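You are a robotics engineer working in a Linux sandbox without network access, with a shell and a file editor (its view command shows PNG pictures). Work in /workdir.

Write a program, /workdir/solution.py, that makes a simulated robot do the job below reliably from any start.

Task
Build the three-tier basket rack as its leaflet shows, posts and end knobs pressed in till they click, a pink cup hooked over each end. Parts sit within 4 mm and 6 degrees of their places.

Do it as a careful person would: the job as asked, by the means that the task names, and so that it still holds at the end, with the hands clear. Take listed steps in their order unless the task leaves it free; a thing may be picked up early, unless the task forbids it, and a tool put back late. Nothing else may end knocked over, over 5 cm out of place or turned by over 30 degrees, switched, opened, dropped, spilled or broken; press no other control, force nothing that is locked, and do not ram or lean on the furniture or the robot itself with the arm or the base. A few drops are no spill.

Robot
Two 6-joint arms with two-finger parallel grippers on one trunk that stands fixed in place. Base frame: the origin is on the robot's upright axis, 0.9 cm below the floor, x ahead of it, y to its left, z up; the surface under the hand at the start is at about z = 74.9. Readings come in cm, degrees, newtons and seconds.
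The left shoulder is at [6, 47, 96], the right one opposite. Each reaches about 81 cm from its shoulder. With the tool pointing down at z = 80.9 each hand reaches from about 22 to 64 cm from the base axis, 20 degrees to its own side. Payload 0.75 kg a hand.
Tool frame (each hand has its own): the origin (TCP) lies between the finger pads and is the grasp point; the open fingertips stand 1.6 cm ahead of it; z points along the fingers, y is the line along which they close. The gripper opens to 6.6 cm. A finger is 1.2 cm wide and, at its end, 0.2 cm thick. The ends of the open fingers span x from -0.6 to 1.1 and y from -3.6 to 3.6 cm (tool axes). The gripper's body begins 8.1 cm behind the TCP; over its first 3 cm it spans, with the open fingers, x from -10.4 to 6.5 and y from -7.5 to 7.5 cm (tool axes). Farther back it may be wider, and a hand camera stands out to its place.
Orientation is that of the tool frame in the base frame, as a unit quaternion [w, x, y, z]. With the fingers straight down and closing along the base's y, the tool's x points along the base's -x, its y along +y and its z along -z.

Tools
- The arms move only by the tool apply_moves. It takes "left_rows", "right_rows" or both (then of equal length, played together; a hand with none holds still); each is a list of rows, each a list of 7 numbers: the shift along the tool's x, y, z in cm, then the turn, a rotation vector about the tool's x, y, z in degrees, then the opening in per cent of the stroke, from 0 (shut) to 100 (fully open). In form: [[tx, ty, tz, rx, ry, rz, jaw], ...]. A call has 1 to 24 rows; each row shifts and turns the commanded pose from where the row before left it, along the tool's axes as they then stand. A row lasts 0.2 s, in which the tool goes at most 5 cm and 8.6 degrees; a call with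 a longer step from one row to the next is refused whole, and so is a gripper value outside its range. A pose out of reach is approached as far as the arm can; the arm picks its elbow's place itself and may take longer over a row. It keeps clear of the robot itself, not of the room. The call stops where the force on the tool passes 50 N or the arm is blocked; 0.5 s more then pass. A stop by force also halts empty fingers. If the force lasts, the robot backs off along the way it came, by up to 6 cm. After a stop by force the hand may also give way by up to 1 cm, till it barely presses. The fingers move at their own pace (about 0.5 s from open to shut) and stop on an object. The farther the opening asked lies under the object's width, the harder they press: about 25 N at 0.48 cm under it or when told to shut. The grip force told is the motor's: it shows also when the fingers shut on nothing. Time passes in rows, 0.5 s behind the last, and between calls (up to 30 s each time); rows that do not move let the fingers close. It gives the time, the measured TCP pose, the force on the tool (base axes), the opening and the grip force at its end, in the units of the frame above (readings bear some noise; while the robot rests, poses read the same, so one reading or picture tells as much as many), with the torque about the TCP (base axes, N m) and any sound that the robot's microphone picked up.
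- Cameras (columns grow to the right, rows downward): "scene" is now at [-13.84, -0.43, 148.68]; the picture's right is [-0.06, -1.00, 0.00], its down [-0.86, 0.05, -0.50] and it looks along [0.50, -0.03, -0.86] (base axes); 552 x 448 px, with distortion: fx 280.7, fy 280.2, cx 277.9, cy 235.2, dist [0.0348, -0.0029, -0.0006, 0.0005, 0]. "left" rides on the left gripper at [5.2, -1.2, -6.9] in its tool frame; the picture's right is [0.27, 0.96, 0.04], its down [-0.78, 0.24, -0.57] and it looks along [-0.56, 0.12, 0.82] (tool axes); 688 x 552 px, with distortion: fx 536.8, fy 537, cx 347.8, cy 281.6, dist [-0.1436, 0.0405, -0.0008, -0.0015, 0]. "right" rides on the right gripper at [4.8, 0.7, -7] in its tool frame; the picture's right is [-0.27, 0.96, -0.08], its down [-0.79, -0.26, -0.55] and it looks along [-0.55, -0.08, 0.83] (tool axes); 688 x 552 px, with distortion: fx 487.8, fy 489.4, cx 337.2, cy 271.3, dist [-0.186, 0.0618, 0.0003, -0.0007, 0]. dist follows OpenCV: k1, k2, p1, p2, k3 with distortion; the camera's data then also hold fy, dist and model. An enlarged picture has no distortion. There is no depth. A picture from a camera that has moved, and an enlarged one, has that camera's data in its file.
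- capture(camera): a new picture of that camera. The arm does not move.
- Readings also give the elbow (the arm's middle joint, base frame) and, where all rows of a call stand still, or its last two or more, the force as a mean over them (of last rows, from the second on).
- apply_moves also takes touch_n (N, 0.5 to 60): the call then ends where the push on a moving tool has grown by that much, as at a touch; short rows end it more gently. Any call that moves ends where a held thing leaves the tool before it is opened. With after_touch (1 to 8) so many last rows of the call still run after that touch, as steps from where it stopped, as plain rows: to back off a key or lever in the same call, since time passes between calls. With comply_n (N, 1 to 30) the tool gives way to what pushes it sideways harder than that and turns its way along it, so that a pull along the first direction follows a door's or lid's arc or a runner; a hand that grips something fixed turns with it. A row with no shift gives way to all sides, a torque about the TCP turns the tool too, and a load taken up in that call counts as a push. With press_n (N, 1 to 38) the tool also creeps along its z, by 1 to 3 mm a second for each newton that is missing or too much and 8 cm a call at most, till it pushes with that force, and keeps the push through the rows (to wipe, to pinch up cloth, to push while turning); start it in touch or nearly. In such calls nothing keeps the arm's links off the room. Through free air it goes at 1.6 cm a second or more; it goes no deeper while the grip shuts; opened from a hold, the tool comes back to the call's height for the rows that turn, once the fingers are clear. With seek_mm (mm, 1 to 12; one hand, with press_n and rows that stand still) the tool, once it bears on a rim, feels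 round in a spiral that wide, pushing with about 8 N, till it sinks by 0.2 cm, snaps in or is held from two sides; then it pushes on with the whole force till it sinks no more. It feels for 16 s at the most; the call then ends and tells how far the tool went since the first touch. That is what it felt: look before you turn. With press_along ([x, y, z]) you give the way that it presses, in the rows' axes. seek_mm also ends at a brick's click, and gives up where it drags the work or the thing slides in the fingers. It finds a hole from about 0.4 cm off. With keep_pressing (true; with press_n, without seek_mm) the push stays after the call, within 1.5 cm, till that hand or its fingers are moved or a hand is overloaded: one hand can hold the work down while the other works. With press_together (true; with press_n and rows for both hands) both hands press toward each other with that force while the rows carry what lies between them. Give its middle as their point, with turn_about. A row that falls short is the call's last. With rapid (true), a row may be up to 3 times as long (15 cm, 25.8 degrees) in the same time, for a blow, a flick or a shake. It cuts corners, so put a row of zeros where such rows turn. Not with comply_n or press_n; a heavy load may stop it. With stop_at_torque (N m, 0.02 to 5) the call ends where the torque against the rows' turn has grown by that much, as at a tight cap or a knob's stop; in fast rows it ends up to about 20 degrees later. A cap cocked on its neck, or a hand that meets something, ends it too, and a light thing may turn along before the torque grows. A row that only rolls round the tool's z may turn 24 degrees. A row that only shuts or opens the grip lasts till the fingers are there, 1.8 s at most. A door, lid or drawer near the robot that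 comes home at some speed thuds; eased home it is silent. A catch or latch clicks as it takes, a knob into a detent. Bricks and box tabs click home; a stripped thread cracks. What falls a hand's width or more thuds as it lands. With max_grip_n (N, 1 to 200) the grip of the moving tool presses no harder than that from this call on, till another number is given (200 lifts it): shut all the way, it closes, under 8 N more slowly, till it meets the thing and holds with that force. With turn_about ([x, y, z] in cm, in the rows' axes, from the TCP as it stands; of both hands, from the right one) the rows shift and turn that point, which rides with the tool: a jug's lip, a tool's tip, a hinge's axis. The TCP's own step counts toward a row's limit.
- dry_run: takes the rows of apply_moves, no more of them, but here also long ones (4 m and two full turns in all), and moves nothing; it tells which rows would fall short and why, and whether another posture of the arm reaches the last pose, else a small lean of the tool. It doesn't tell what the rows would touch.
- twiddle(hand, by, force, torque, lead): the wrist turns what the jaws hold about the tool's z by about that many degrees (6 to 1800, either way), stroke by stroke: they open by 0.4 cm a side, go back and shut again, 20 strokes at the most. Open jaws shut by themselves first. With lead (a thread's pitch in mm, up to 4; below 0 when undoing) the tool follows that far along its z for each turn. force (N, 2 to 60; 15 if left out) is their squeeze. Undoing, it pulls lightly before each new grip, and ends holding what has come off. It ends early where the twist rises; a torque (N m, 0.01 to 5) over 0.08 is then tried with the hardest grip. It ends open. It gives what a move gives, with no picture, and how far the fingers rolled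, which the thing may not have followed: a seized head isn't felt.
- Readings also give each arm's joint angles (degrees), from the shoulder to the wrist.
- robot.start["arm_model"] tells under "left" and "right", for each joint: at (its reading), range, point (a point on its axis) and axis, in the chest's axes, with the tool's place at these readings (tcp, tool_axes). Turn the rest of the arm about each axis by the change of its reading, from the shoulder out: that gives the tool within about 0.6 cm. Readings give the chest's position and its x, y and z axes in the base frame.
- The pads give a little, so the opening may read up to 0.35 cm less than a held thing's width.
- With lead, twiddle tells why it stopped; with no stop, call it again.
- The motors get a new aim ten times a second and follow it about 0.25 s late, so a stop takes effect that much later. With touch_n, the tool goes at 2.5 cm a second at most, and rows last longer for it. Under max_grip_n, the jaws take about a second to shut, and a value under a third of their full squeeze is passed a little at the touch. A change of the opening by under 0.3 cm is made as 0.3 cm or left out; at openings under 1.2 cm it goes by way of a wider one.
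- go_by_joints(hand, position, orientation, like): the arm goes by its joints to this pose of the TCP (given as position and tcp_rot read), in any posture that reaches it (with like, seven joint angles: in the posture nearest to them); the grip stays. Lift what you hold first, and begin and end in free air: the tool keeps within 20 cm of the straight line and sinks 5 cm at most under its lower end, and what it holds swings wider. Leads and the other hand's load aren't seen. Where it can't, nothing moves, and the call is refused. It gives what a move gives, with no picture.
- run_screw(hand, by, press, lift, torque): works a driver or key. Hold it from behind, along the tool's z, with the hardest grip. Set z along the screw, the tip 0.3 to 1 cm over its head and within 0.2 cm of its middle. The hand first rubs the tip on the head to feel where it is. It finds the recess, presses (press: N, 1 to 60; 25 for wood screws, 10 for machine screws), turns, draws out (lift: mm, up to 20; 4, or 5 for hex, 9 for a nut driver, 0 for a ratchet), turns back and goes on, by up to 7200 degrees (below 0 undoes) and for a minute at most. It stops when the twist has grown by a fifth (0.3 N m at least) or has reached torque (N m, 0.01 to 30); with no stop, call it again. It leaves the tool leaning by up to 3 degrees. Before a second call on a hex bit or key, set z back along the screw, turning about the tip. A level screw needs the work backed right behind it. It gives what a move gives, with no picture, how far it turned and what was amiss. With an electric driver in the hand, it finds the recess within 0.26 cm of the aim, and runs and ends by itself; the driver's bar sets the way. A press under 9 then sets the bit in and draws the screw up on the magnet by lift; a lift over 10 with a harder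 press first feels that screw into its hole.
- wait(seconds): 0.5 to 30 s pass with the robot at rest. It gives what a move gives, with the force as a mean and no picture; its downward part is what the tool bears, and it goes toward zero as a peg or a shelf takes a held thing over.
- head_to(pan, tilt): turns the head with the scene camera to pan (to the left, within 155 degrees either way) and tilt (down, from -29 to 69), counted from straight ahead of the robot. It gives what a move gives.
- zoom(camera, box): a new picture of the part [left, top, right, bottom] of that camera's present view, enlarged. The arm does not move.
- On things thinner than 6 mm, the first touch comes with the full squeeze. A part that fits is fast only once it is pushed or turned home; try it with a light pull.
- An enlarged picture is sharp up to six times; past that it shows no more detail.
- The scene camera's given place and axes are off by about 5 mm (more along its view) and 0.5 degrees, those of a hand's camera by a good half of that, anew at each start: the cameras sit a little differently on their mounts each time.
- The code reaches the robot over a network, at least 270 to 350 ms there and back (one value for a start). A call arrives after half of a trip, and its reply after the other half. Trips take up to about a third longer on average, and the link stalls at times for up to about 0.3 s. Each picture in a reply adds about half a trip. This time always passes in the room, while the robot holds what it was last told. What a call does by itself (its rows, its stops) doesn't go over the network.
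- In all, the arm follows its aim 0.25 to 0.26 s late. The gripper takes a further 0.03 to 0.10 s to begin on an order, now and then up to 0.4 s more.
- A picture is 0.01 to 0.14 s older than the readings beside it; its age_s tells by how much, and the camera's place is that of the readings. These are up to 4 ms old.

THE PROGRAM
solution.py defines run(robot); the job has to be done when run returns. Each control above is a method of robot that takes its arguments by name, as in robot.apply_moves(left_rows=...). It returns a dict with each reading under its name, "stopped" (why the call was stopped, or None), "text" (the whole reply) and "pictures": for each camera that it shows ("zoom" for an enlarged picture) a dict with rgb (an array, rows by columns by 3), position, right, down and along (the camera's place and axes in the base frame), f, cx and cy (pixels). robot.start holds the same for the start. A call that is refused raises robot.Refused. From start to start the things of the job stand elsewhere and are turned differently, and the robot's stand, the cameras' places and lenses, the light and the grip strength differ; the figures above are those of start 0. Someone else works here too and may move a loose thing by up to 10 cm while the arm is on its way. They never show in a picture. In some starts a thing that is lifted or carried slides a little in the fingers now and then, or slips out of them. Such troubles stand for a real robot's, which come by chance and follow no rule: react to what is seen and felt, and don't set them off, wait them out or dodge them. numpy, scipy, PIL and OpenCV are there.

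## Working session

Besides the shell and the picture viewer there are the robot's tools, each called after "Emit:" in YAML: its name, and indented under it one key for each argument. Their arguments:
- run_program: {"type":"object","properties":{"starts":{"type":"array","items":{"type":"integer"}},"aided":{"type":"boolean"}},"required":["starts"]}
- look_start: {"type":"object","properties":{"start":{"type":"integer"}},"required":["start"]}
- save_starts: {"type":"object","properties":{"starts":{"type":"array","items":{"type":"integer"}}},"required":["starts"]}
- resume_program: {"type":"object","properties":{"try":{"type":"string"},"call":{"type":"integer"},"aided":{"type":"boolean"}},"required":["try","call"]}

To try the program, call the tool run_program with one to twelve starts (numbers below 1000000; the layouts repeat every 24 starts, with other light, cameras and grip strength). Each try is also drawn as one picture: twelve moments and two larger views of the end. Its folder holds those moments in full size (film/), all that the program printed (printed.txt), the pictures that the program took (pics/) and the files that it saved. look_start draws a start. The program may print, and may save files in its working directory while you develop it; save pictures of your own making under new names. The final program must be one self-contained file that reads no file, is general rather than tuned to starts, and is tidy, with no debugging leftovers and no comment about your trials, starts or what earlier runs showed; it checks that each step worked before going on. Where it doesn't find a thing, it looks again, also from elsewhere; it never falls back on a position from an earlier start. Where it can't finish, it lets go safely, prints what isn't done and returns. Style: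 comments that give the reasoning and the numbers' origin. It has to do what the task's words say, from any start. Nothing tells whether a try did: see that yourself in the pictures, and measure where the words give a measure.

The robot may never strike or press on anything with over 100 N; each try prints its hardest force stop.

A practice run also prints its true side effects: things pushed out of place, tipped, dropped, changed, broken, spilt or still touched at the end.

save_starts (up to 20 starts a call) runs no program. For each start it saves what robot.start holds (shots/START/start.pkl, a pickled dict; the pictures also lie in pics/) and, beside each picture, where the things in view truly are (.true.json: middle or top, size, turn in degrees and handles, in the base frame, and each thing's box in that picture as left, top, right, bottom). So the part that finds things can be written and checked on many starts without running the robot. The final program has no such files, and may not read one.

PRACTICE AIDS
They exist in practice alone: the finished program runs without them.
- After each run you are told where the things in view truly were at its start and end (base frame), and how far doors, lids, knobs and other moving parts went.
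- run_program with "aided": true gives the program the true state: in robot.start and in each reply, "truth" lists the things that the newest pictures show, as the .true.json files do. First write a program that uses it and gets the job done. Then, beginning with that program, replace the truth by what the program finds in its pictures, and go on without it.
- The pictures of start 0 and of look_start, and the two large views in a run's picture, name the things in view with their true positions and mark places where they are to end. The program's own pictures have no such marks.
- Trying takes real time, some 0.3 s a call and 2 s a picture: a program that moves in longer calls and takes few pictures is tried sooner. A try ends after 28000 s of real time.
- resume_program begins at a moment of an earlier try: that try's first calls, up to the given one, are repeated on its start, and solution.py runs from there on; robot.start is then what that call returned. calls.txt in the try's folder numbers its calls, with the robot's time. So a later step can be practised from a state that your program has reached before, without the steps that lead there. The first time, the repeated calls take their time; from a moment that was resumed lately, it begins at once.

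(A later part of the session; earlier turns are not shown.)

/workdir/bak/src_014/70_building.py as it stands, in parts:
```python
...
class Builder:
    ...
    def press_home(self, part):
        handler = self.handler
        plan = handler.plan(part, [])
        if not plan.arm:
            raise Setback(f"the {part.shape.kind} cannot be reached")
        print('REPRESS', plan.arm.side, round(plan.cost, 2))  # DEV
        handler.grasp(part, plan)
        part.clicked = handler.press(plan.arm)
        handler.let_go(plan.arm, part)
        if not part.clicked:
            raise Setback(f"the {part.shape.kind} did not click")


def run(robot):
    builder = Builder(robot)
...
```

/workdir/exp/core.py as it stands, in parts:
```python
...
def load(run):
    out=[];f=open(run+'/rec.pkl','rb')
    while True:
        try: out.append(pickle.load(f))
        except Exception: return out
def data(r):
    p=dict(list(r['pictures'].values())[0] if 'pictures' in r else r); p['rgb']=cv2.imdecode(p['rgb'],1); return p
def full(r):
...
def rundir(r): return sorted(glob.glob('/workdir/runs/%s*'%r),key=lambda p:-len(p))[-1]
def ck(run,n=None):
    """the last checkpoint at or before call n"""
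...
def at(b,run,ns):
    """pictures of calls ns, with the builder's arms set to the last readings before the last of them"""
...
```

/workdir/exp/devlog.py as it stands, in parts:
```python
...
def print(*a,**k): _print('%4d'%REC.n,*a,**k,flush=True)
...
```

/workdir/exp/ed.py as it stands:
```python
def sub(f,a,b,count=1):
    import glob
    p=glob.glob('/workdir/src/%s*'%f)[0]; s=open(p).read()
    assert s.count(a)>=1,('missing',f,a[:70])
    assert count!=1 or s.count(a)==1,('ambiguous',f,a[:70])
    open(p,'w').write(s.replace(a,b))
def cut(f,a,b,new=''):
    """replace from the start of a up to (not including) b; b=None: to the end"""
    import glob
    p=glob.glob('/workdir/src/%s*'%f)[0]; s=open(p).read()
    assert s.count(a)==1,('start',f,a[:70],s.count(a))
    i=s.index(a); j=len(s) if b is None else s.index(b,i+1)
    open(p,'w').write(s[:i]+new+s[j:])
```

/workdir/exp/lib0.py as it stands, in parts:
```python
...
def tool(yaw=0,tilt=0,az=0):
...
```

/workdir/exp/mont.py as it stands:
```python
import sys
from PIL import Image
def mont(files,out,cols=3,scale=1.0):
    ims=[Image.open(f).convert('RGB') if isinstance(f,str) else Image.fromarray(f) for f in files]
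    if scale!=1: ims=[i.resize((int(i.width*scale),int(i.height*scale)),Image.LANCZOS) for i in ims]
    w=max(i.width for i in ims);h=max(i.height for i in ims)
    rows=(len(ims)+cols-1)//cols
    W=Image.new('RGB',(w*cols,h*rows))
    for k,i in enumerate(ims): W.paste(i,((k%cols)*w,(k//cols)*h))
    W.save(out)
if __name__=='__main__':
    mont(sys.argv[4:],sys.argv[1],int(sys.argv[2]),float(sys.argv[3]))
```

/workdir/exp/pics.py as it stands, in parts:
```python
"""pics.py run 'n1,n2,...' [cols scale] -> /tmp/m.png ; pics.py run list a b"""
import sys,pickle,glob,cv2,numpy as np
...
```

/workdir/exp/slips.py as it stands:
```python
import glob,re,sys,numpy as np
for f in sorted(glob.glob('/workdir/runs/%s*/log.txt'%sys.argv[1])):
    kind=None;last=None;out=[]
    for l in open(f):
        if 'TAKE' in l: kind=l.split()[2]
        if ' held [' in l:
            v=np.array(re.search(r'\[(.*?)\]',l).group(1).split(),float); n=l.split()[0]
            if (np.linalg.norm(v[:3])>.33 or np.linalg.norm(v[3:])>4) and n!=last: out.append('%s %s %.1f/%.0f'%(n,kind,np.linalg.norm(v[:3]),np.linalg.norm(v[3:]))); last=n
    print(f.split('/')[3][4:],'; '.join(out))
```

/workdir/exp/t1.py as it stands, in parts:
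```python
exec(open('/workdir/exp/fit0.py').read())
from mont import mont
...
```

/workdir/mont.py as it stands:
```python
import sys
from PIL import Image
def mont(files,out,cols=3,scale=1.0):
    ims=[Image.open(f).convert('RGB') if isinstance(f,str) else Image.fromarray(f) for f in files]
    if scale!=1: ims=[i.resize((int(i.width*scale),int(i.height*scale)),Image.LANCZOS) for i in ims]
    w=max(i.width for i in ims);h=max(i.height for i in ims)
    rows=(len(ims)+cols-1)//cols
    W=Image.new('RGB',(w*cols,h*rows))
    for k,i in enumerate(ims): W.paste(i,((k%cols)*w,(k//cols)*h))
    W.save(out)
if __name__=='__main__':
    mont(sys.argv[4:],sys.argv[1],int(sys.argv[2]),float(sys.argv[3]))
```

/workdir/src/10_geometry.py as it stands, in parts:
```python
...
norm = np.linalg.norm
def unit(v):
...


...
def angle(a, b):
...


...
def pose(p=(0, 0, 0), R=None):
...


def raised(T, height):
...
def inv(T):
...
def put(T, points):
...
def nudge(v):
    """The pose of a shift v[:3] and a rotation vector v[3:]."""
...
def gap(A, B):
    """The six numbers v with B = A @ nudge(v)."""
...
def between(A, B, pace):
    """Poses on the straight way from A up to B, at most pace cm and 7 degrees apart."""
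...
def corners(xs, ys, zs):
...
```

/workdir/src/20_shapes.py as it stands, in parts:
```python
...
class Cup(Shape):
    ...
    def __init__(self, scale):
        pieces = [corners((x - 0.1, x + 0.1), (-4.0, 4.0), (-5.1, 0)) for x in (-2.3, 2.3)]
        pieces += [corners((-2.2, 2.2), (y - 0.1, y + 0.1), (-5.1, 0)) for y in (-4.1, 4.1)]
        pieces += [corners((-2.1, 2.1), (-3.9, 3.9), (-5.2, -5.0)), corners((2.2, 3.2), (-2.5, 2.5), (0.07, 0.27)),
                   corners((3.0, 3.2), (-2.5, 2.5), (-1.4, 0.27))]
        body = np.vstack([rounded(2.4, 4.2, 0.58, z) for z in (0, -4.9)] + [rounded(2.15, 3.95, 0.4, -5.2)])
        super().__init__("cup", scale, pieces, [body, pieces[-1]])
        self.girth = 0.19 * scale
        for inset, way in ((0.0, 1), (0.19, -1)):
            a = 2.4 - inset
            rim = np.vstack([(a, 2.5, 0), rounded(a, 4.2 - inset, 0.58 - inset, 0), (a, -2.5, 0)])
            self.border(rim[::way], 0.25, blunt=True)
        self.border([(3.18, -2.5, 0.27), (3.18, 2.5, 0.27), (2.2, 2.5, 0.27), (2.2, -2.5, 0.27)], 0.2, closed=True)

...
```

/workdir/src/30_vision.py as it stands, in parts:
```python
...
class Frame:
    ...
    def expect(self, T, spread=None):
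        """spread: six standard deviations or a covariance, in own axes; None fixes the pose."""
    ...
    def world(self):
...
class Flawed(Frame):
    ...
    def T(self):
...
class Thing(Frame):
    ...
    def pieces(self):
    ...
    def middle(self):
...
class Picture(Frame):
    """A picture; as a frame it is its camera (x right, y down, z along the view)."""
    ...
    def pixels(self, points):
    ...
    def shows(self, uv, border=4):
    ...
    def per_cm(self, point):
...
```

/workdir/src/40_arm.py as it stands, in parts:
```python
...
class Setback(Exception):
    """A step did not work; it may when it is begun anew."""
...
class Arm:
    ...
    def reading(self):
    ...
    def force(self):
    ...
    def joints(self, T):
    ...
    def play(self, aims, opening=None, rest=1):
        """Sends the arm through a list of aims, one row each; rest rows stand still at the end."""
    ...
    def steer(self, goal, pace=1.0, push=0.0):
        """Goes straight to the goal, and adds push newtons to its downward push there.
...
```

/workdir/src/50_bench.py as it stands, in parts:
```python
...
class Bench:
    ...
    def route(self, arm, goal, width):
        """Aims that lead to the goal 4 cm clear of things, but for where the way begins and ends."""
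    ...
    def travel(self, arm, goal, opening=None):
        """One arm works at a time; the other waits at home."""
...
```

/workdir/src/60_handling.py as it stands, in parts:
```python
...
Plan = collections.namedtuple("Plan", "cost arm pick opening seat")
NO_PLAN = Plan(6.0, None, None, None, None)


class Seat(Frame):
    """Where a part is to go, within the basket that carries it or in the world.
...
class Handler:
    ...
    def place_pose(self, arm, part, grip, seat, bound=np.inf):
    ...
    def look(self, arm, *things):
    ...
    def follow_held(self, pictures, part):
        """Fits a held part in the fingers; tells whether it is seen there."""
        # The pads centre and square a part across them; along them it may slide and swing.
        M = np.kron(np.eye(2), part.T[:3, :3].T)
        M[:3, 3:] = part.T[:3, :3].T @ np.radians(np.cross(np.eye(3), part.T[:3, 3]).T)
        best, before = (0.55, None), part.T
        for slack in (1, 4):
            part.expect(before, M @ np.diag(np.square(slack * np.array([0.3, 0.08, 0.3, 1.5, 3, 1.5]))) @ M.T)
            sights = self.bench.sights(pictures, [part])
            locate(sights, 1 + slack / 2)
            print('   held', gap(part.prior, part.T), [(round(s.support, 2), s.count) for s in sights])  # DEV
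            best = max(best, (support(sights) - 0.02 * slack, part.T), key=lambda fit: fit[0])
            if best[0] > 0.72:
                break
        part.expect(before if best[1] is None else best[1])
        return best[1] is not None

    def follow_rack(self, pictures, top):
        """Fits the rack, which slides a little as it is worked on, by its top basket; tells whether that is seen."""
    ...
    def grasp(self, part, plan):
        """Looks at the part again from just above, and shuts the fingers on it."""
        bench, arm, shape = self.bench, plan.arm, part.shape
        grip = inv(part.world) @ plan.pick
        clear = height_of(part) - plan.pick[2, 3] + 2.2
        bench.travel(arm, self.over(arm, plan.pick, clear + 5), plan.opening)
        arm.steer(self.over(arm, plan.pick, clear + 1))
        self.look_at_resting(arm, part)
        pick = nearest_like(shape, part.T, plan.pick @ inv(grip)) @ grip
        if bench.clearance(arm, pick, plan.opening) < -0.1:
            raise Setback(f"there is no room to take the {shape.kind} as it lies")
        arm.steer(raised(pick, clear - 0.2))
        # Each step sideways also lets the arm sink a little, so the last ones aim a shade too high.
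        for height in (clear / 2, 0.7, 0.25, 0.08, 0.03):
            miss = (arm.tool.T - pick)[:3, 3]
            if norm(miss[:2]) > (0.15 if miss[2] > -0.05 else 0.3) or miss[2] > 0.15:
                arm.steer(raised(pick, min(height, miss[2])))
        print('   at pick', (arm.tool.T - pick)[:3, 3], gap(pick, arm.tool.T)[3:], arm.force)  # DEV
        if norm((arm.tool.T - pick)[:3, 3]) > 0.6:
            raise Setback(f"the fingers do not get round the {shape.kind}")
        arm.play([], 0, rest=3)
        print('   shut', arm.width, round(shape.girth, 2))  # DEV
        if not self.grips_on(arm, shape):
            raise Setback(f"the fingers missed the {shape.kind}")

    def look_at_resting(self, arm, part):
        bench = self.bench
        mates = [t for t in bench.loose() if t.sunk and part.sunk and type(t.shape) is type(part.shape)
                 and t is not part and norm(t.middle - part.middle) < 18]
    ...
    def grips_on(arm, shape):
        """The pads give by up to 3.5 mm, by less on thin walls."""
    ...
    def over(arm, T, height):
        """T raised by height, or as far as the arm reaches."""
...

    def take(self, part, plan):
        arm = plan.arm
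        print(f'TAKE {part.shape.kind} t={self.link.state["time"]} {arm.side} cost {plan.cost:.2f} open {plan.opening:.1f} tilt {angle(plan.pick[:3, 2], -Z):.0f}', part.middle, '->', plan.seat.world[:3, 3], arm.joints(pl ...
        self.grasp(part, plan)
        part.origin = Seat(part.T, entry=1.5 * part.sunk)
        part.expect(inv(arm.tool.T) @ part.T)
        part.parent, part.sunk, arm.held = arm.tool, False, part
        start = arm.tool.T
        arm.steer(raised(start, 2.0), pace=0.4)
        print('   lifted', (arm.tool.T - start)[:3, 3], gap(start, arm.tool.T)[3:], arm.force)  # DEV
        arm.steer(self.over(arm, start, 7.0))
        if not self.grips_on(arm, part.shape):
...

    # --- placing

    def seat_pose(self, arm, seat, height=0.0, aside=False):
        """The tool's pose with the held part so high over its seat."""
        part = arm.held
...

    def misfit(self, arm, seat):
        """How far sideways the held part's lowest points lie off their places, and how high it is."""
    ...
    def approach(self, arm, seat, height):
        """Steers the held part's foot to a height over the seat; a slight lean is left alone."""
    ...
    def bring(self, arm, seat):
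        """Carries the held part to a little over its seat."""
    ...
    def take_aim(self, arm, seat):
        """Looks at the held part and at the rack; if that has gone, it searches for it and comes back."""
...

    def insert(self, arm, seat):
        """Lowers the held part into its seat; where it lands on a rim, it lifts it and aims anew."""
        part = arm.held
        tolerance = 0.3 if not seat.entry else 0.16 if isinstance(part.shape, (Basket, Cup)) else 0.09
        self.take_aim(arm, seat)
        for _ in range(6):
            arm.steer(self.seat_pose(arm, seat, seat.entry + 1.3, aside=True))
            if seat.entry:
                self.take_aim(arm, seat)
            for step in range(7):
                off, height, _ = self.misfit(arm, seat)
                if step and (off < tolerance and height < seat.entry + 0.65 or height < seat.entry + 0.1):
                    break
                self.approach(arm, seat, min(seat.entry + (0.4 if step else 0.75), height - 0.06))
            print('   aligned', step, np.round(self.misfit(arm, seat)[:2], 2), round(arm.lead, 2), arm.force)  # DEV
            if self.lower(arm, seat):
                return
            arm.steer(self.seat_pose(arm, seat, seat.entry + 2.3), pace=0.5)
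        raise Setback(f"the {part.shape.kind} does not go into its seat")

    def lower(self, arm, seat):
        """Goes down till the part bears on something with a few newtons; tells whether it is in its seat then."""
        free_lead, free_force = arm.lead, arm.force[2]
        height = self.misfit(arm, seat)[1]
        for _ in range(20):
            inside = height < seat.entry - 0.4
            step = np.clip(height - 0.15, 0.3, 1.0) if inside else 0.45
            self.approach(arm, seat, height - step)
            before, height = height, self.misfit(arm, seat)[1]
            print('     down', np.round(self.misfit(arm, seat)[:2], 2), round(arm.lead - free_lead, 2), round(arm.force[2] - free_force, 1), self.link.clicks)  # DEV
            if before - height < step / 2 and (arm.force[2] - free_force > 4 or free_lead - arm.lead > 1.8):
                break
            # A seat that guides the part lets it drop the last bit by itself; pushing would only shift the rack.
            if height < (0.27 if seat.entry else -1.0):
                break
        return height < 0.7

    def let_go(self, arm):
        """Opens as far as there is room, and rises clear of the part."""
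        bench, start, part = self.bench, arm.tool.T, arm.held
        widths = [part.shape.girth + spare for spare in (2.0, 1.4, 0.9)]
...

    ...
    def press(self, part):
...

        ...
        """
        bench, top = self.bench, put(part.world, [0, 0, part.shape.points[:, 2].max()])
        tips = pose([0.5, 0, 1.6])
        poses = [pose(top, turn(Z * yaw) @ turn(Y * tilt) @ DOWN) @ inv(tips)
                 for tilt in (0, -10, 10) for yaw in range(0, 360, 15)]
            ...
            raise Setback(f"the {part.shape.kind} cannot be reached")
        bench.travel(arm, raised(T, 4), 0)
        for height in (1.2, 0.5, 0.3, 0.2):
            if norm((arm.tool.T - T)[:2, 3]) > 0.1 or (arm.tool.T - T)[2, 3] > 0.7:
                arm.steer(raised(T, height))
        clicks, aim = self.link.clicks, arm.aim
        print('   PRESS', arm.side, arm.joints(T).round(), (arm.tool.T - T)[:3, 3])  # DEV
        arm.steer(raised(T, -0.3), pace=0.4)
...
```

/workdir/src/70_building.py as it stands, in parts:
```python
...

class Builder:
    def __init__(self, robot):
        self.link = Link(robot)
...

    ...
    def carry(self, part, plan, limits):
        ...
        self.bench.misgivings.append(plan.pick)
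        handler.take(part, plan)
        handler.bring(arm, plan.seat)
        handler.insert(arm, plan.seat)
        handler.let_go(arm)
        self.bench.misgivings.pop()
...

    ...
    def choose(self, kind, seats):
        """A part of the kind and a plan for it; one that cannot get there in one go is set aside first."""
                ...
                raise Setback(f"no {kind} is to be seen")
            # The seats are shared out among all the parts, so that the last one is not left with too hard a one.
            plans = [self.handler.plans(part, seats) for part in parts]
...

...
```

```bash
cd /workdir && for s in 3 8 10 12; do echo $s; grep  "TAKE knob\|TAKE blue\|lost knob" runs/016_start$s/log.txt | cut -c1-150; done; grep -i -h "someone\|moved\|trouble" runs/016_start{3,8,10,12}/printed.txt | head
```

```text
3
  82 TAKE knob t=177.3 left cost 1.67 open 3.7 tilt 43 [29.66 10.22 74.81] -> [32.3  33.48 74.88] [-38.  37. 115. -74.  43. -55.]
 113 TAKE knob t=265.4 right cost 0.40 open 4.4 tilt 16 [42.59 -2.31 76.37] -> [ 32.01 -29.52  74.88] [ 46.  51.  64.  16.  57. 115.]
 143 TAKE knob t=352.1 left cost 0.39 open 4.4 tilt 16 [43.07  2.44 76.45] -> [26.8  33.51 74.88] [-55.  51.  65.  15.  56. 122.]
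 176    lost knob [28.74 32.97 74.11]
 741 TAKE blue t=1466.7 right cost 0.60 open 2.3 tilt 22 [ 72.85 -37.69  76.34] -> [27.53  1.42 96.72] [ 11.  54.  60. -23.  58.  68.]
 772 TAKE knob t=1516.7 left cost 1.99 open 4.4 tilt 5 [29.33 32.57 74.61] -> [34.21 10.9  96.74] [-34.  19. 133.   7.  30. -30.]
 813 TAKE knob t=1606.2 right cost 0.13 open 4.4 tilt 0 [ 32.07 -29.46  75.24] -> [34.16 -8.17 96.76] [ 34.  20. 128.  -1.  32.   4.]
 853 TAKE knob t=1679.1 left cost 0.13 open 4.4 tilt 1 [32.34 33.41 75.21] -> [20.76 11.08 96.76] [-27.  18. 132.  -1.  31.  -6.]
 858    lost knob [32.34 33.41 75.21]
 871 TAKE knob t=1717.6 left cost 1.36 open 3.7 tilt 31 [35.17 31.21 74.57] -> [20.76 11.08 96.76] [-33.  41.  97.   7.  73.   4.]
 915 TAKE knob t=1801.8 right cost 0.19 open 4.4 tilt 8 [42.09 -7.05 76.33] -> [20.73 -8.07 96.84] [44. 50. 65.  9. 65. 81.]
8
  79 TAKE knob t=163.5 left cost 3.36 open 3.2 tilt 8 [37.57 11.65 75.27] -> [28.67 33.53 74.34] [-52.  41.  88.  11.  52.  56.]
 105 TAKE knob t=231.6 right cost 0.43 open 4.4 tilt 16 [42.61 -1.08 75.87] -> [ 35.2  -28.91  74.39] [  55.   50.   67.  -12.   50. -139.]
 522    lost knob [29.01 33.79 74.3 ]
 715 TAKE blue t=1445.1 right cost 1.61 open 2.3 tilt 36 [ 75.4  -22.5   75.91] -> [27.71  1.28 96.9 ] [24. 58. 57.  2. 28. -1.]
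 748 TAKE knob t=1495.3 left cost 1.75 open 3.2 tilt 14 [32.95 33.23 74.31] -> [33.42 11.51 96.89] [-37.  21. 133.  30.  29. -26.]
 787 TAKE knob t=1582.3 right cost 0.19 open 4.4 tilt 9 [ 35.31 -28.87  74.87] -> [35.44 -7.62 96.94] [ 28.  22. 126.  15.  27. -76.]
 792    lost knob [ 35.31 -28.87  74.87]
 806 TAKE knob t=1630.8 right cost 1.31 open 3.7 tilt 31 [ 31.07 -25.83  74.36] -> [35.44 -7.62 96.94] [  24.   34.  112.   29.   57. -141.]
 849 TAKE knob t=1715.5 left cost 0.22 open 4.4 tilt 16 [41.31  8.39 75.95] -> [19.89 10.18 96.9 ] [-41.  52.  65. -16.  70. -63.]
 890 TAKE knob t=1790.1 left cost 0.47 open 4.4 tilt 32 [41.78  3.63 75.97] -> [22.18 -9.1  96.93] [-39.  53.  66. -37.  61. 101.]
10
 128 TAKE knob t=412.6 right cost 5.13 open 3.4 tilt 52 [34.47  8.35 75.86] -> [ 28.58 -29.22  75.51] [  53.   52.   82.   87.   31. -115.]
 155 TAKE knob t=464.5 left cost 0.29 open 4.6 tilt 0 [41.35  6.08 77.06] -> [28.92 33.71 75.56] [-49.  50.  63.   0.  67.  -5.]
 183 TAKE knob t=550.2 right cost 0.42 open 4.6 tilt 16 [41.36  0.93 77.16] -> [ 34.06 -29.08  75.56] [53. 50. 65.  2. 49. -6.]
 207 TAKE knob t=621.5 left cost 0.52 open 4.6 tilt 24 [41.56 -4.11 77.13] -> [23.44 33.26 75.56] [-58.  50.  66.  11.  41. 154.]
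 800 TAKE blue t=1801.6 left cost 0.04 open 2.3 tilt 0 [59.56 26.37 77.18] -> [26.66  1.93 99.45] [-25.  44.  75.  -0.  60.  58.]
 833 TAKE knob t=1866.3 right cost 1.42 open 3.9 tilt 20 [ 28.53 -29.72  75.57] -> [34.65 -7.7  99.48] [  22.   18.  138.   42.   32. -106.]
 876 TAKE knob t=1958.6 right cost 0.11 open 4.6 tilt 1 [ 33.93 -29.08  75.98] -> [20.42 -9.01 99.47] [ 32.  20. 125.   1.  35.   7.]
 919 TAKE knob t=2033.0 left cost 0.15 open 4.6 tilt 8 [29.1  33.62 75.79] -> [32.82 12.61 99.49] [-31.  17. 132.   1.  38.  -3.]
 924    lost knob [29.1  33.62 75.79]
 938 TAKE knob t=2074.9 left cost 1.15 open 3.9 tilt 32 [28.11 41.35 75.47] -> [32.82 12.61 99.49] [-38.  24. 135.  34.  48.  16.]
 981 TAKE knob t=2158.3 left cost 0.22 open 4.6 tilt 15 [23.36 33.45 75.97] -> [18.3  11.34 99.53] [-25.  13. 143. -22.  36. -28.]
12
  80 TAKE knob t=160.0 left cost 3.36 open 3.4 tilt 8 [33.37 13.3  74.79] -> [29.28 33.5  75.18] [-54.  33. 105.  11.  38.  60.]
 106 TAKE knob t=233.4 right cost 3.47 open 3.4 tilt 16 [ 38.04 -18.86  75.07] -> [ 29.33 -29.73  75.18] [ 48.  31. 110. -23.  31. -15.]
 132 TAKE knob t=280.3 left cost 0.46 open 4.6 tilt 16 [43.29  0.48 76.75] -> [23.59 33.2  75.23] [ -49.   50.   65.   -9.   51. -148.]
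 158 TAKE knob t=352.5 right cost 0.30 open 4.6 tilt 8 [44.13 -4.66 76.8 ] -> [ 35.02 -28.99  75.23] [48. 50. 63. -1. 59.  8.]
 732 TAKE blue t=1349.9 right cost 0.58 open 2.3 tilt 16 [ 71.79 -31.55  77.23] -> [28.17  1.05 99.69] [ 9. 51. 64. -9. 52. 34.]
 764 TAKE knob t=1398.8 right cost 1.21 open 3.9 tilt 32 [ 29.39 -29.67  75.17] -> [36.05 -8.9  99.69] [ 45.  36. 108. -12.  68.  10.]
 805 TAKE knob t=1486.3 left cost 1.39 open 3.9 tilt 12 [28.47 33.11 75.2 ] -> [34.79 11.76 99.73] [-22.  15. 141. -28.  27.  53.]
 848 TAKE knob t=1569.9 right cost 0.11 open 4.6 tilt 3 [ 35.08 -29.02  75.78] -> [21.58 -9.89 99.68] [ 30.  23. 120.   4.  39.   2.]
 890 TAKE knob t=1637.2 left cost 0.22 open 4.6 tilt 17 [23.42 33.24 75.51] -> [20.23 10.85 99.72] [-27.  16. 139. -18.  39. -23.]
 895    lost knob [23.42 33.24 75.51]
 909 TAKE knob t=1673.7 left cost 3.60 open 3.9 tilt 23 [33.12 35.25 75.92] -> [23.81 32.98 75.54] [ -39.   19.  139.   53.   29. -111.]
 934 TAKE knob t=1726.0 left cost 1.91 open 3.4 tilt 21 [24.12 33.96 75.2 ] -> [20.23 10.85 99.72] [-18.  16. 143. -33.  35.  54.]
```

```bash
cd /workdir && cat > exp/watch.py <<'E'
"""watch.py RUN x y z a b [half_cm]: crops round a world point from all pictures of calls a..b -> /tmp/m.png"""
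import sys; sys.path[:0]=['/workdir','/workdir/exp']
from core import *
run=sys.argv[1]; P=np.array(sys.argv[2:5],float); a,b=map(int,sys.argv[5:7]); H=float(sys.argv[7]) if len(sys.argv)>7 else 7
f=open(rundir(run)+'/rec.pkl','rb'); tiles=[]
for n in range(b+1):
    try: name,kw,x=pickle.load(f)
    except EOFError: break
    if n>=a and x.get('pictures') and name in('capture','zoom'):
        k,p=list(x['pictures'].items())[0]
        pic=Picture(data(p)); loc=put(inv(pic.T),P); uv=pic.pixels(P)
        if loc[2]>5 and norm(loc[:2])/loc[2]<1 and pic.shows(uv,0):
            w=H*pic.per_cm(P); s=70/w
            im=cv2.warpAffine(pic.rgb.astype(np.uint8),np.c_[s*np.eye(2),70-s*uv],(140,140),flags=cv2.INTER_AREA)
            cv2.putText(im,f'{n}{k[0]}',(2,12),0,.4,(255,255,0),1); tiles.append(im)
tiles=tiles[-32:]; tiles+=[np.zeros((140,140,3),np.uint8)]*(-len(tiles)%8)
cv2.imwrite(sys.argv[8] if len(sys.argv)>8 else '/tmp/m.png',np.vstack([np.hstack(tiles[i:i+8]) for i in range(0,len(tiles),8)])[...,::-1])
E
python3 exp/watch.py 016_start10 29.1 33.6 75.8 750 925 9 /tmp/w1.png; python3 exp/watch.py 016_start12 23.4 33.2 75.5 600 896 9 /tmp/w2.png;  python3 exp/watch.py 016_start8 35.3 -28.9 74.9 520 793 9 /tmp/w3.png; python3 exp/watch.py 016_start3 32.3 33.4 75.2 600 859 9 /tmp/w4.png; python3 -c "
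import cv2,numpy as np
cv2.imwrite('/tmp/m.png',np.vstack([cv2.imread(f'/tmp/w{i}.png') for i in (1,2,3,4)]))"
```

```text
(no output)
```

View /tmp/m.png

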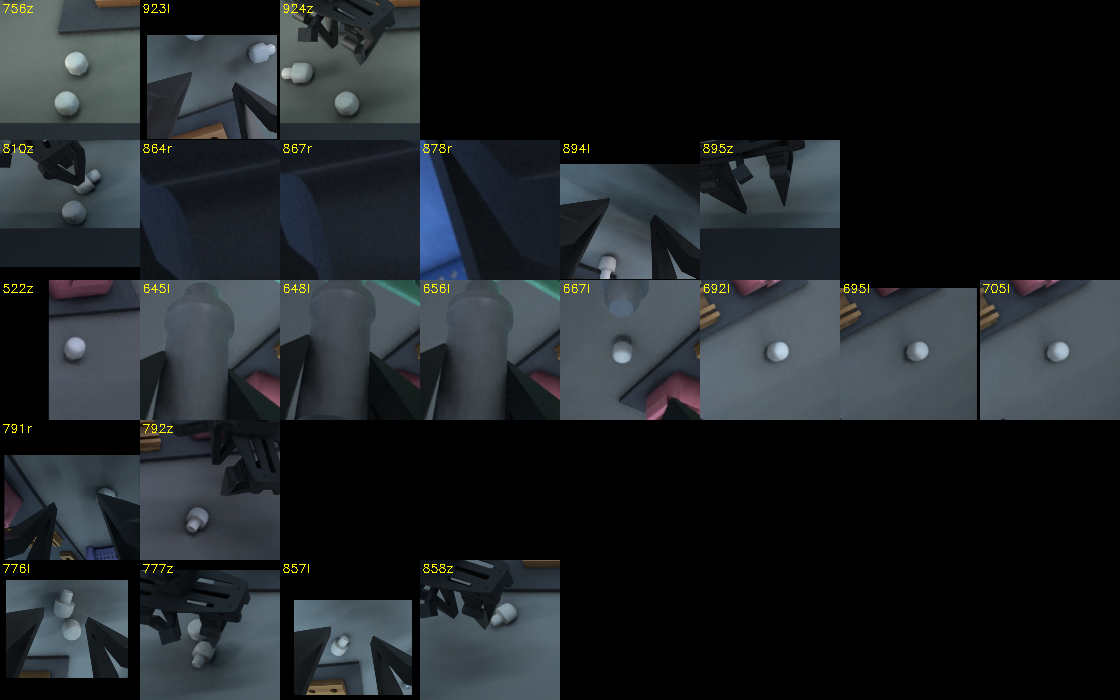

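```bash
cd /workdir && exp/lg 016_start3 440 500 'down' | cut -c1-170; echo; exp/lg 016_start8 490 535 'down'| cut -c1-150; grep SHORT runs/016_start*/log.txt | cut -c1-200
```

```text
 440 press [-0.09 -0.14 0.24] -2.53 [-1.8 -4.8 28.7] 4
 442 TAKE green t=953.2 left cost 0.51 open 2.3 tilt 24 [64.13 17.76 76.47] -> [27.85 2.02 88.39] [-20. 51. 68. 6. 37. -13.]
 447 seen [0.17 -0.06 -0.23] [-0.1 -0. 0.06] [(0.81, 93), (0.96, 342)]
 452 at pick [-0.01 0.01 -0.12] [-0.06 0.19 -0.11] [-5.7 2. 4.]
 453 shut 0.23 0.29
 454 lifted [-0.1 0.12 1.7] [-0.16 0.47 0.16] [7. -2.7 -10.9]
 455 tight route -2.5 [0.42, 4]
 455 Setback: there is no clear way for the left arm
 459 held [-0.03 0.03 -0.3 2.21 -1.19 0.34] [(0.39, 28), (0.94, 307)]
 461 aligned 1 [0.15 0.61] 0.91 [-1. 0.3 3.]
 477 ? knob 0.97 [29.3 32.57 74.82] 86
 481 studied [29.33 32.57 74.61] 97 -9 0.94 0 3
 481 TAKE green t=1028.3 left cost 0.92 open 2.3 tilt 24 [64.75 17.69 76.26] -> [27.85 2.02 88.39] [-21. 60. 49. -25. 68. 89.]
 485 seen [-0.06 -0.02 0.01] [0.14 0.14 0.08] [(0.91, 106), (0.88, 286)]
 490 at pick [0.06 0.09 -0.11] [-0.2 0.2 0.15] [10.9 -4. 1.5]
 491 shut 0.23 0.29
 492 lifted [-0.07 0.04 1.92] [0.43 0.13 -0.41] [14.6 -5.8 -9.8]
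 497 held [-0.16 -0.02 -0.79 0.89 -0.05 -0.1] [(0.88, 19), (0.98, 189)]
 497 rack [-0.18 0.1 0.32] [(0.66, 32), (0.77, 99)]
 500 held [0. -0.02 -0.03 -0.15 0.11 0.14] [(0.92, 19), (0.98, 192)]
 500 rack [-0.25 0. -0.15] [(0.68, 38), (0.75, 97)]

 493 seen [0.03 0.09 -0.14] [-0.08 0.08 -0.17] [(0.96, 77), (0.99, 77)]
 498 at pick [-0.08 0.05 -0.09] [0.14 0.25 -0.01] [-10.5 4.3 4.1]
 499 shut 1.85 1.93
 500 lifted [-0.29 0.03 1.61] [-0.02 0.95 -0.02] [0.1 0. -10.6]
 504 held [-0.27 0.02 -0.61 -0.42 2.99 -0.17] [(0.54, 70), (0.28, 60)]
 504 held [-0.15 -0.01 -0.86 -0.88 6.37 -0.19] [(0.47, 61), (0.36, 62)]
 504 Setback: the short post is not seen in the fingers
 508 held [-0.13 0.06 -0.85 0.03 0.1 0.07] [(0.5, 69), (0.46, 51)]
 508 held [0.17 0. -1.84 -1.07 7.31 2.16] [(0.68, 62), (0.81, 72)]
 510 aligned 1 [0.03 0.6] -0.44 [1.3 -1.8 7.]
 522 lost short post [23.15 33.14 76.74]
 522 lost knob [29.01 33.79 74.3]
 522 ? short post 0.89 [43.9 47.1 76.4] 40
 522 ? knob 1.0 [32.9 33.18 74.4] 108
 527 studied [44.56 47.69 75.59] 40 -144 0.41 3.6 3
 527 ? short post 0.83 [22.96 37.78 76.76] 16
 532 studied [24.25 39.07 74.42] 17 -112 0.6 3.6 3
 532 ? short post 0.79 [24.14 38.82 75.12] 64
runs/016_start12/log.txt: 221    SHORT  row 1 (row 1: the arm would meet the robot's body; short by 0.4 cm and 1.0 degrees)
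runs/016_start12/log.txt: 222    SHORT  row 1 (row 1: the arm would meet the robot's body; short by 0.4 cm and 0.0 degrees)
runs/016_start12/log.txt: 223    SHORT  row 1 (row 1: the arm would meet the robot's body; short by 0.4 cm and 0.0 degrees)
runs/016_start4/log.txt: 250    SHORT  row 1 (row 1: the arm can't take that pose from this posture; short by 0.0 cm and 3.0 degrees)
runs/016_start8/log.txt: 547    SHORT  row 12 (row 12: the arm would meet the robot's body; short by 0.3 cm and 2.0 degrees)
```

```bash
cd /workdir && cat runs/016_start3/printed.txt | tail -5; ls runs/016_start3/film | head -30; cat exp/sum.sh; grep -l "slipped" runs/*/log.txt; grep -h "HEARD" runs/01[456]*/log.txt | awk '{print $3}' | sort | uniq -c; python3 exp/slips.py 016 | cut -c1-160 | head -40
```

```text
ed True [-0.14  0.02 -0.13 -0.23 -0.88 -0.02] [(0.95, 158), (0.64, 218)]
1042 The rack is built.
1043 real 2784 cpu 344

00_0s.png
01_47s.png
02_86s.png
03_144s.png
04_254s.png
05_498s.png
06_697s.png
07_1018s.png
08_1197s.png
09_1479s.png
10_1731s.png
11_2034s.png
#!/bin/bash
# sum.sh RUN : the unusual lines of the logs
for d in /workdir/runs/$1*; do echo "== $(basename $d) takes $(grep -c TAKE $d/log.txt)"; grep -E "Setback|Given|REFUSED|HEARD|SHORT|tight|lost|REPRESS|Error|site|built|real ${2:+|$2}" $d/log.txt | cut -c1-${W:-150} | head -${N:-40}; done
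      1 pop
      2 thud,
start0 567 divider 0.3/9; 597 divider 0.3/2; 932 knob 0.5/2; 1038 cup 0.4/1
start1 
start10 224 knob 0.3/4
start12 175 knob 0.2/5; 519 divider 0.4/2; 748 blue 0.5/2; 924 knob 0.3/4; 991 cup 0.4/1; 1045 cup 0.3/3
start13 460 divider 0.4/1; 675 blue 0.5/0
start19 716 blue 0.3/1
start3 162 knob 0.3/23; 266 divider 0.5/0; 497 green 0.8/1; 999 cup 0.4/1
start4 162 knob 1.6/6; 170 knob 0.3/4; 199 purple 0.7/1; 289 divider 0.8/3; 358 divider 0.9/18; 409 divider 1.0/4; 412 divider 0.3/1; 490 divider 1.2/16; 522 di
start5 745 blue 0.6/1
start7 119 knob 0.2/8; 813 knob 0.6/2; 896 cup 0.8/0; 1129 cup 0.5/0
start8 149 purple 0.4/1; 262 long 0.6/1; 473 divider 0.5/2; 504 short 0.7/3; 508 short 0.9/0; 731 blue 0.6/3; 765 knob 0.5/3
start9 168 purple 0.4/2; 478 divider 0.5/1
```

```bash
cd /workdir && cat > /tmp/p.py <<'E'
import sys; sys.path.insert(0,'/workdir/exp')
from ed import *
sub('60','''        for slack in (1, 4):
            part.expect(before, M @''','''        downward = unit(-part.parent.T[2, :3] * [1, 0, 1])
        for slack, slide in ((1, 0), (4, 0), (3, 1.5)):
            part.expect(pose(slide * downward) @ before,
                        M @''')
cut('60','''    def take(self, part, plan):''','''    # --- placing''','''    def lift(self, arm):
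        start, shape = arm.tool.T, arm.held.shape
        arm.steer(raised(start, 2.0), pace=0.4)
        print('   lifted', (arm.tool.T - start)[:3, 3], gap(start, arm.tool.T)[3:], arm.force)  # DEV
        arm.steer(self.over(arm, start, 7.0))
        if not self.grips_on(arm, shape):
            raise Setback(f"the {shape.kind} slipped out of the fingers")

''')
sub('60','''        grip = inv(part.world) @ plan.pick
''','''        print(f'TAKE {part.shape.kind} t={self.link.state["time"]} {arm.side} cost {plan.cost:.2f} open {plan.opening:.1f} tilt {angle(plan.pick[:3, 2], -Z):.0f}', part.middle, '->', plan.seat.world[:3, 3], arm.joints(plan.pick).round())  # DEV
        grip = inv(part.world) @ plan.pick
''')
sub('60','''            raise Setback(f"the fingers missed the {shape.kind}")
''','''            raise Setback(f"the fingers missed the {shape.kind}")
        part.origin = Seat(part.T, entry=1.5 * part.sunk)
        part.expect(inv(arm.tool.T) @ part.T)
        part.parent, part.sunk, arm.held = arm.tool, False, part
''')
cut('60','''    def insert(self, arm, seat):''','''    def let_go(''','''    def insert(self, arm, seat):
        """Lowers the held part into its seat; where it lands on a rim, it lifts it and aims anew."""
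        part = arm.held
        tolerance = 0.3 if not seat.entry else 0.16 if isinstance(part.shape, (Basket, Cup)) else 0.09
        self.take_aim(arm, seat)
        for attempt in range(6):
            arm.steer(self.seat_pose(arm, seat, seat.entry + 1.3, aside=True))
            if seat.entry or attempt:
                self.take_aim(arm, seat)
            for step in range(7):
                off, height, _ = self.misfit(arm, seat)
                aimed = off < tolerance and height < seat.entry + 0.65 or height < seat.entry + 0.1
                if step and aimed or arm.force[2] > FREE_FORCE + 6:
                    break
                self.approach(arm, seat, min(seat.entry + (0.4 if step else 0.75), height - 0.06))
            print('   aligned', step, np.round(self.misfit(arm, seat)[:2], 2), round(arm.lead, 2), arm.force)  # DEV
            if self.lower(arm, seat):
                return
            height = max(seat.entry, self.misfit(arm, seat)[1])
            arm.steer(self.seat_pose(arm, seat, height + 2.3), pace=0.5)
        raise Setback(f"the {part.shape.kind} does not go into its seat")

    def lower(self, arm, seat):
        """Goes down till the part bears on something with a few newtons; tells whether it is in its seat then."""
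        free_lead, free_force = arm.lead, min(arm.force[2], FREE_FORCE)
        height = self.misfit(arm, seat)[1]
        for _ in range(20):
            inside, aim = height < seat.entry - 0.4, arm.aim
            step = np.clip(height - 0.15, 0.3, 1.0) if inside else 0.45 if seat.entry else 0.35
            self.approach(arm, seat, height - step)
            before, height = height, self.misfit(arm, seat)[1]
            push = arm.force[2] - free_force
            print('     down', np.round(self.misfit(arm, seat)[:2], 2), round(arm.lead - free_lead, 2), round(push, 1), self.link.clicks)  # DEV
            if before - height < step / 2 and (push > 4 or free_lead - arm.lead > 1.8) or push > 16:
                # The hand would lurch down if it let go under load.
                if push > 10:
                    arm.play(between(arm.aim, aim, 1.0))
                break
            # A seat that guides the part lets it drop the last bit by itself; pushing would only shift the rack.
            if height < (0.27 if seat.entry else -1.0):
                break
        return height < 0.7

    def centre(self, arm, seat):
        """Nothing guides a hooked cup along its wall, so it is slid till it is seen in the middle."""
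        for _ in range(4):
            pictures = self.look(arm, arm.held, seat.parent)
            if not (self.follow_held(pictures, arm.held) and self.follow_rack(pictures, seat.parent)):
                break
            off, height = gap(seat.world, arm.held.world)[1:3]
            print('   centre', round(off, 2), round(height, 2))  # DEV
            if abs(off) < 0.17:
                break
            arm.steer(pose(max(0.3 - height, 0) * Z - off * seat.world[:3, 1]) @ arm.tool.T, pace=0.4)

''')
sub('60','''NO_PLAN = Plan(6.0, None, None, None, None)
''','''NO_PLAN = Plan(6.0, None, None, None, None)
FREE_FORCE = 7.0  # what the joints' friction reads as, at most, while a hand goes down through free air
''')
sub('60','''        tips = pose([0.5, 0, 1.6])
''','''        tips = pose([0.5, 0, 1.85])  # where the shut fingers touch
''')
sub('60','''        bench.travel(arm, raised(T, 4), 0)
''','''        bench.travel(arm, raised(T, 4), 0)
        clicks = self.link.clicks
''')
sub('60','''        clicks, aim = self.link.clicks, arm.aim
''','''        aim = arm.aim
''')
sub('70','''        handler.take(part, plan)
        handler.bring(arm, plan.seat)
        handler.insert(arm, plan.seat)
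''','''        handler.grasp(part, plan)
        if not hooked(part, plan.seat):
            handler.lift(arm)
            handler.bring(arm, plan.seat)
            handler.insert(arm, plan.seat)
        if hooked(part, plan.seat):
            handler.centre(arm, plan.seat)
''')
sub('70','''class Builder:
''','''def hooked(part, seat):
    """Whether the part is a cup that hangs on the seat's wall. Lifting it would pull the basket off its posts."""
    across, along, height = abs(gap(seat.world, part.world)[:3])
    return isinstance(part.shape, Cup) and seat.entry > 0 and across < 0.45 and along < 4 and height < 0.9


class Builder:
''')
sub('70','''            # The seats are shared out''','''            for part, seat in itertools.product(parts, seats):
                if hooked(part, seat):
                    parts, seats = [part], [seat]
            # The seats are shared out''')
sub('20','''corners((3.0, 3.2), (-2.5, 2.5), (-1.4, 0.27))]''','''corners((3.0, 3.2), (-2.5, 2.5), (-1.25, 0.27))]''')
sub('20','''[body, pieces[-1]])''','''[body, np.vstack(pieces[-2:])])''')
E
python3 /tmp/p.py; cat > /tmp/a.py <<'E'
import sys; sys.path[:0]=['/workdir','/workdir/exp']
from core import *
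run='016_start3'
b=ck(run,442); B=b.bench; H=b.handler
part,plan=b.choose('green',b.seats); arm=plan.arm
at(b,run,[453]); part.expect(inv(arm.tool.T)@part.T); part.parent=arm.tool; arm.held=part
at(b,run,[455]); arm.aim=arm.reading(); print(arm.tool.T[:3,3],part.middle,arm.joints(arm.aim))
place=H.place_pose(arm,part,inv(part.T),plan.seat)[1]; goal=H.over(arm,place,plan.seat.entry+5); print(goal[:3,3],arm.joints(goal))
old=B.clearance
def cl(*a,**k):
    r=old(*a,**k); print(a[1][:3,3].round(),round(r,1),end=' ; '); return r
B.clearance=cl
sw=arm.sweep
arm.sweep=lambda *a:(print(),sw(*a))[1]
try: B.route(arm,goal,0.3)
except Setback as e: print(e)
for f in B.fences: print(f.points.min(0),f.points.max(0))
E
python3 /tmp/a.py
```

```text
checkpoint 442
[64.14 27.51 84.09] [63.97 17.86 83.32] [-20.03  44.91  66.63   5.81  44.79  -8.26]
[26.24 11.54 93.55] [-71.08   8.48 107.06  26.53  58.98 -83.54]
[64. 28. 84.] 0.6 ; [26. 12. 94.] 4 ; 
[61. 25. 82.] 3.4 ; [59. 22. 82.] 1.4 ; [56. 20. 83.] -0.5 ; 
[63. 28. 84.] 1.5 ; [63. 28. 86.] 1.5 ; [63. 28. 89.] 1.3 ; [63. 28. 89.] 1.3 ; [61. 25. 90.] 3.3 ; [59. 22. 90.] 4 ; [56. 20. 90.] 4 ; [53. 18. 91.] 4 ; [50. 16. 91.] 4 ; [47. 14. 91.] 4 ; [44. 13. 91.] 2.8 ; [41. 12. 91.] 2.1 ; [38. 12. 91.] 1.9 ; [35. 11. 92.] 1.7 ; [32. 11. 92.] 1.7 ; [29. 11. 92.] 1.9 ; [26. 12. 92.] 2.1 ; [26. 12. 92.] 2.1 ; [26. 12. 92.] 2.1 ; 
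[63. 28. 84.] 1.5 ; [63. 28. 86.] 1.5 ; [63. 28. 90.] 1.3 ; [64. 28. 93.] 1.0 ; [64. 28. 93.] 1.0 ; [62. 25. 94.] 3.1 ; [59. 22. 94.] 4 ; [56. 20. 94.] 4 ; [53. 17. 95.] 4 ; [50. 16. 95.] 4 ; [47. 14. 95.] 4 ; [44. 13. 95.] 4 ; [41. 12. 95.] 4 ; [38. 12. 96.] 4 ; [35. 11. 96.] 4 ; [32. 11. 96.] 4 ; [29. 11. 96.] 4 ; [26. 12. 96.] 4 ; [26. 12. 96.] 4 ; [26. 12. 95.] 4 ; [26. 12. 94.] 4 ; [  0.   -90.    43.55] [130.    90.    73.55]
[ 74.06 -12.27  73.55] [130.    90.   103.55]
[ 89.54 -90.    73.55] [130.    90.    99.55]
[44.   42.47 73.55] [130.    99.    99.55]
[ 25.   -99.    73.55] [130.   -59.12  99.55]
[  0.   -99.    73.55] [130.   -64.12 150.  ]
[-20. -70.  60.] [17.4 70.  83.3]
[ 39.23 -46.17  72.55] [75.6  34.   74.55]
```

```bash
cd /workdir && cat >> exp/core.py <<'E'
def aims(b,run,n0,n1):
    """advance the arms' aims by the rows of calls n0+1..n1"""
    f=open(rundir(run)+'/rec.pkl','rb')
    for n in range(n1+1):
        name,kw,x=pickle.load(f)
        for a in b.bench.arms:
            if n>n0:
                for r in kw.get(a.side+'_rows',[]): a.aim=a.aim@nudge(np.array(r[:6]))
E
sed -i 's/arm.aim=arm.reading();/aims(b,run,442,455); print(arm.aim[:3,3],arm.reading()[:3,3]);/' /tmp/a.py; python3 /tmp/a.py | head -14 | cut -c1-250
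```

```text
checkpoint 442
[65.38 26.92 87.96] [64.15 27.33 83.72]
[64.14 27.51 84.09] [63.97 17.86 83.32] [-19.95  42.17  64.48   5.55  45.53  -8.67]
[26.24 11.54 93.55] [-71.08   8.48 107.06  26.53  58.98 -83.54]
[64. 28. 84.] 0.6 ; [26. 12. 94.] 4 ; 
[62. 25. 85.] 2.3 ; [60. 22. 86.] 2.8 ; [57. 20. 86.] 2.1 ; [54. 18. 87.] 2.5 ; [51. 16. 87.] 3.1 ; [48. 14. 88.] 3.3 ; [45. 13. 88.] 2.6 ; [43. 12. 89.] 0.6 ; 
[64. 27. 86.] 0.3 ; [65. 27. 89.] 0.1 ; [65. 27. 89.] 0.1 ; [63. 24. 90.] 2.0 ; [60. 22. 90.] 4 ; [57. 20. 90.] 4 ; [54. 18. 90.] 4 ; [52. 16. 90.] 4 ; [49. 14. 91.] 4 ; [46. 13. 91.] 4 ; [43. 12. 91.] 2.4 ; [40. 12. 91.] 2.3 ; [37. 11. 91.] 2.1 ; [3
[64. 27. 87.] 0.3 ; [65. 27. 90.] 0.0 ; 
[64. 27. 87.] 0.2 ; [65. 27. 90.] 0.0 ; 
[64. 27. 87.] 0.2 ; [65. 27. 90.] -0.0 ; 
[64. 27. 87.] 0.2 ; [65. 27. 91.] -0.0 ; 
[64. 27. 87.] 0.2 ; [65. 27. 91.] -0.0 ; 
[64. 27. 87.] 0.2 ; [65. 27. 91.] -0.0 ;    tight route -1.93 [0.57, 4]
[  0.   -90.    43.55] [130.    90.    73.55]
```

```bash
cd /workdir && sed -n 1,58p src/20_shapes.py && grep -n "^def \|^class " src/10_geometry.py | tr '\n' ';' && sed -n 1,32p src/10_geometry.py; cat exp/res.py
```

```text
# ----------------------------------------------------------------------------
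# Shapes. The measures are those of the kit at its nominal size, taken from
# close-up pictures; the kit at hand is a few per cent larger or smaller.
# ----------------------------------------------------------------------------


def tint_of(colour):
    """Weights of red, green and blue that rise with a colour's strength and, less, with its light."""
    return (unit(np.array(colour, float) - np.mean(colour)) + 0.1).astype(np.float32)


def strokes(path, spacing):
    """Evenly spaced points along a polyline, with its direction there."""
    path = np.asarray(path, float)
    legs = np.diff(path, axis=0)
    ends = np.r_[0, np.cumsum(norm(legs, axis=1))]
    count = max(1, int(round(ends[-1] / spacing)))
    at = (np.arange(count) + 0.5) * ends[-1] / count
    leg = np.searchsorted(ends, at) - 1
    along = unit(legs[leg])
    return path[leg] + along * (at - ends[leg])[:, None], along


class Shape:
    """Convex pieces, and the edges that a camera sees of them.

    Edges are the outlines of the pieces in self.outlined and the borders of
    the faces that look up, which the room's light makes the brightest.
    """

    tint = None
    spacing = 0.2
    turns = (0, 180)  # the turns about its z that leave it as it is

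    def __init__(self, kind, scale, pieces, outlined):
        self.kind, self.scale = kind, scale
        self.pieces = tuple(Convex(np.asarray(points) * scale) for points in pieces)
        self.outlined = [Convex(np.asarray(points) * scale) for points in outlined]
        self.borders = []
        self.points = np.vstack([piece.points for piece in self.pieces])
        self.middle = (self.points.max(0) + self.points.min(0)) / 2
        self.radius = norm(self.points - self.middle, axis=1).max()

    def cloud(self):
        return np.vstack([skin(piece.points, max(0.5, self.radius / 12)) for piece in self.pieces])

    def columns(self):
        """The pieces with all the space below them."""
        return tuple(Convex(np.vstack([piece.points, piece.points - 25 * Z])) for piece in self.pieces)

    def border(self, path, spacing, closed=False, blunt=False):
        """Adds the border of a face that looks up; the face lies to the path's left.

        A blunt border shows only where the camera looks over it and cannot see the wall below it.
        """
        path = np.asarray(path, float) * self.scale
22:def unit(v):;27:def turn(vector):;32:def turn_of(R):;36:def angle(a, b):;40:def swing(a, b):;45:def heading(v):;49:def toward(degrees):;53:def wrap(degrees, period=360.0):;57:def pose(p=(0, 0, 0), R=None):;65:def raised(T, height):;69:def spun(degrees):;73:def inv(T):;77:def put(T, points):;81:def nudge(v):;86:def gap(A, B):;92:def between(A, B, pace):;99:def squared(M):;105:def ring(radius, z, count=24, centre=(0, 0)):;110:def corners(xs, ys, zs):;114:def skin(points, spacing):;125:class Convex:;154:class Patch:;169:def placed(pieces, numbers):;173:def hidden(pieces, eye, points, margin):;import collections
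import contextlib
import copy
import functools
import itertools

import cv2
import numpy as np
from scipy import ndimage
from scipy.optimize import linear_sum_assignment
from scipy.spatial import ConvexHull
from scipy.spatial.transform import Rotation

# ----------------------------------------------------------------------------
# Geometry. Lengths are in cm, angles in degrees, poses are 4 x 4 matrices.
# ----------------------------------------------------------------------------

X, Y, Z = np.eye(3)
norm = np.linalg.norm


def unit(v):
    v = np.asarray(v, float)
    return v / np.maximum(norm(v, axis=-1, keepdims=True), 1e-12)


def turn(vector):
    """The rotation matrix of a rotation vector."""
    return cv2.Rodrigues(np.radians(np.asarray(vector, float)))[0]


def turn_of(R):
"""res.py run [call] : list checkpoints / append the state at a checkpoint to solution.py"""
import sys,glob,pickle,base64,zlib
run=min(glob.glob('/workdir/runs/%s*'%sys.argv[1]),key=len); f=open(run+'/ck.pkl','rb'); cks={}
while True:
    try: n,b=pickle.load(f); cks[n]=b
    except EOFError: break
if len(sys.argv)<3: print(list(cks))
else: open('/workdir/solution.py','a').write('\n_STATE=%r\n'%base64.b64encode(zlib.compress(cks[int(sys.argv[2])])))
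```

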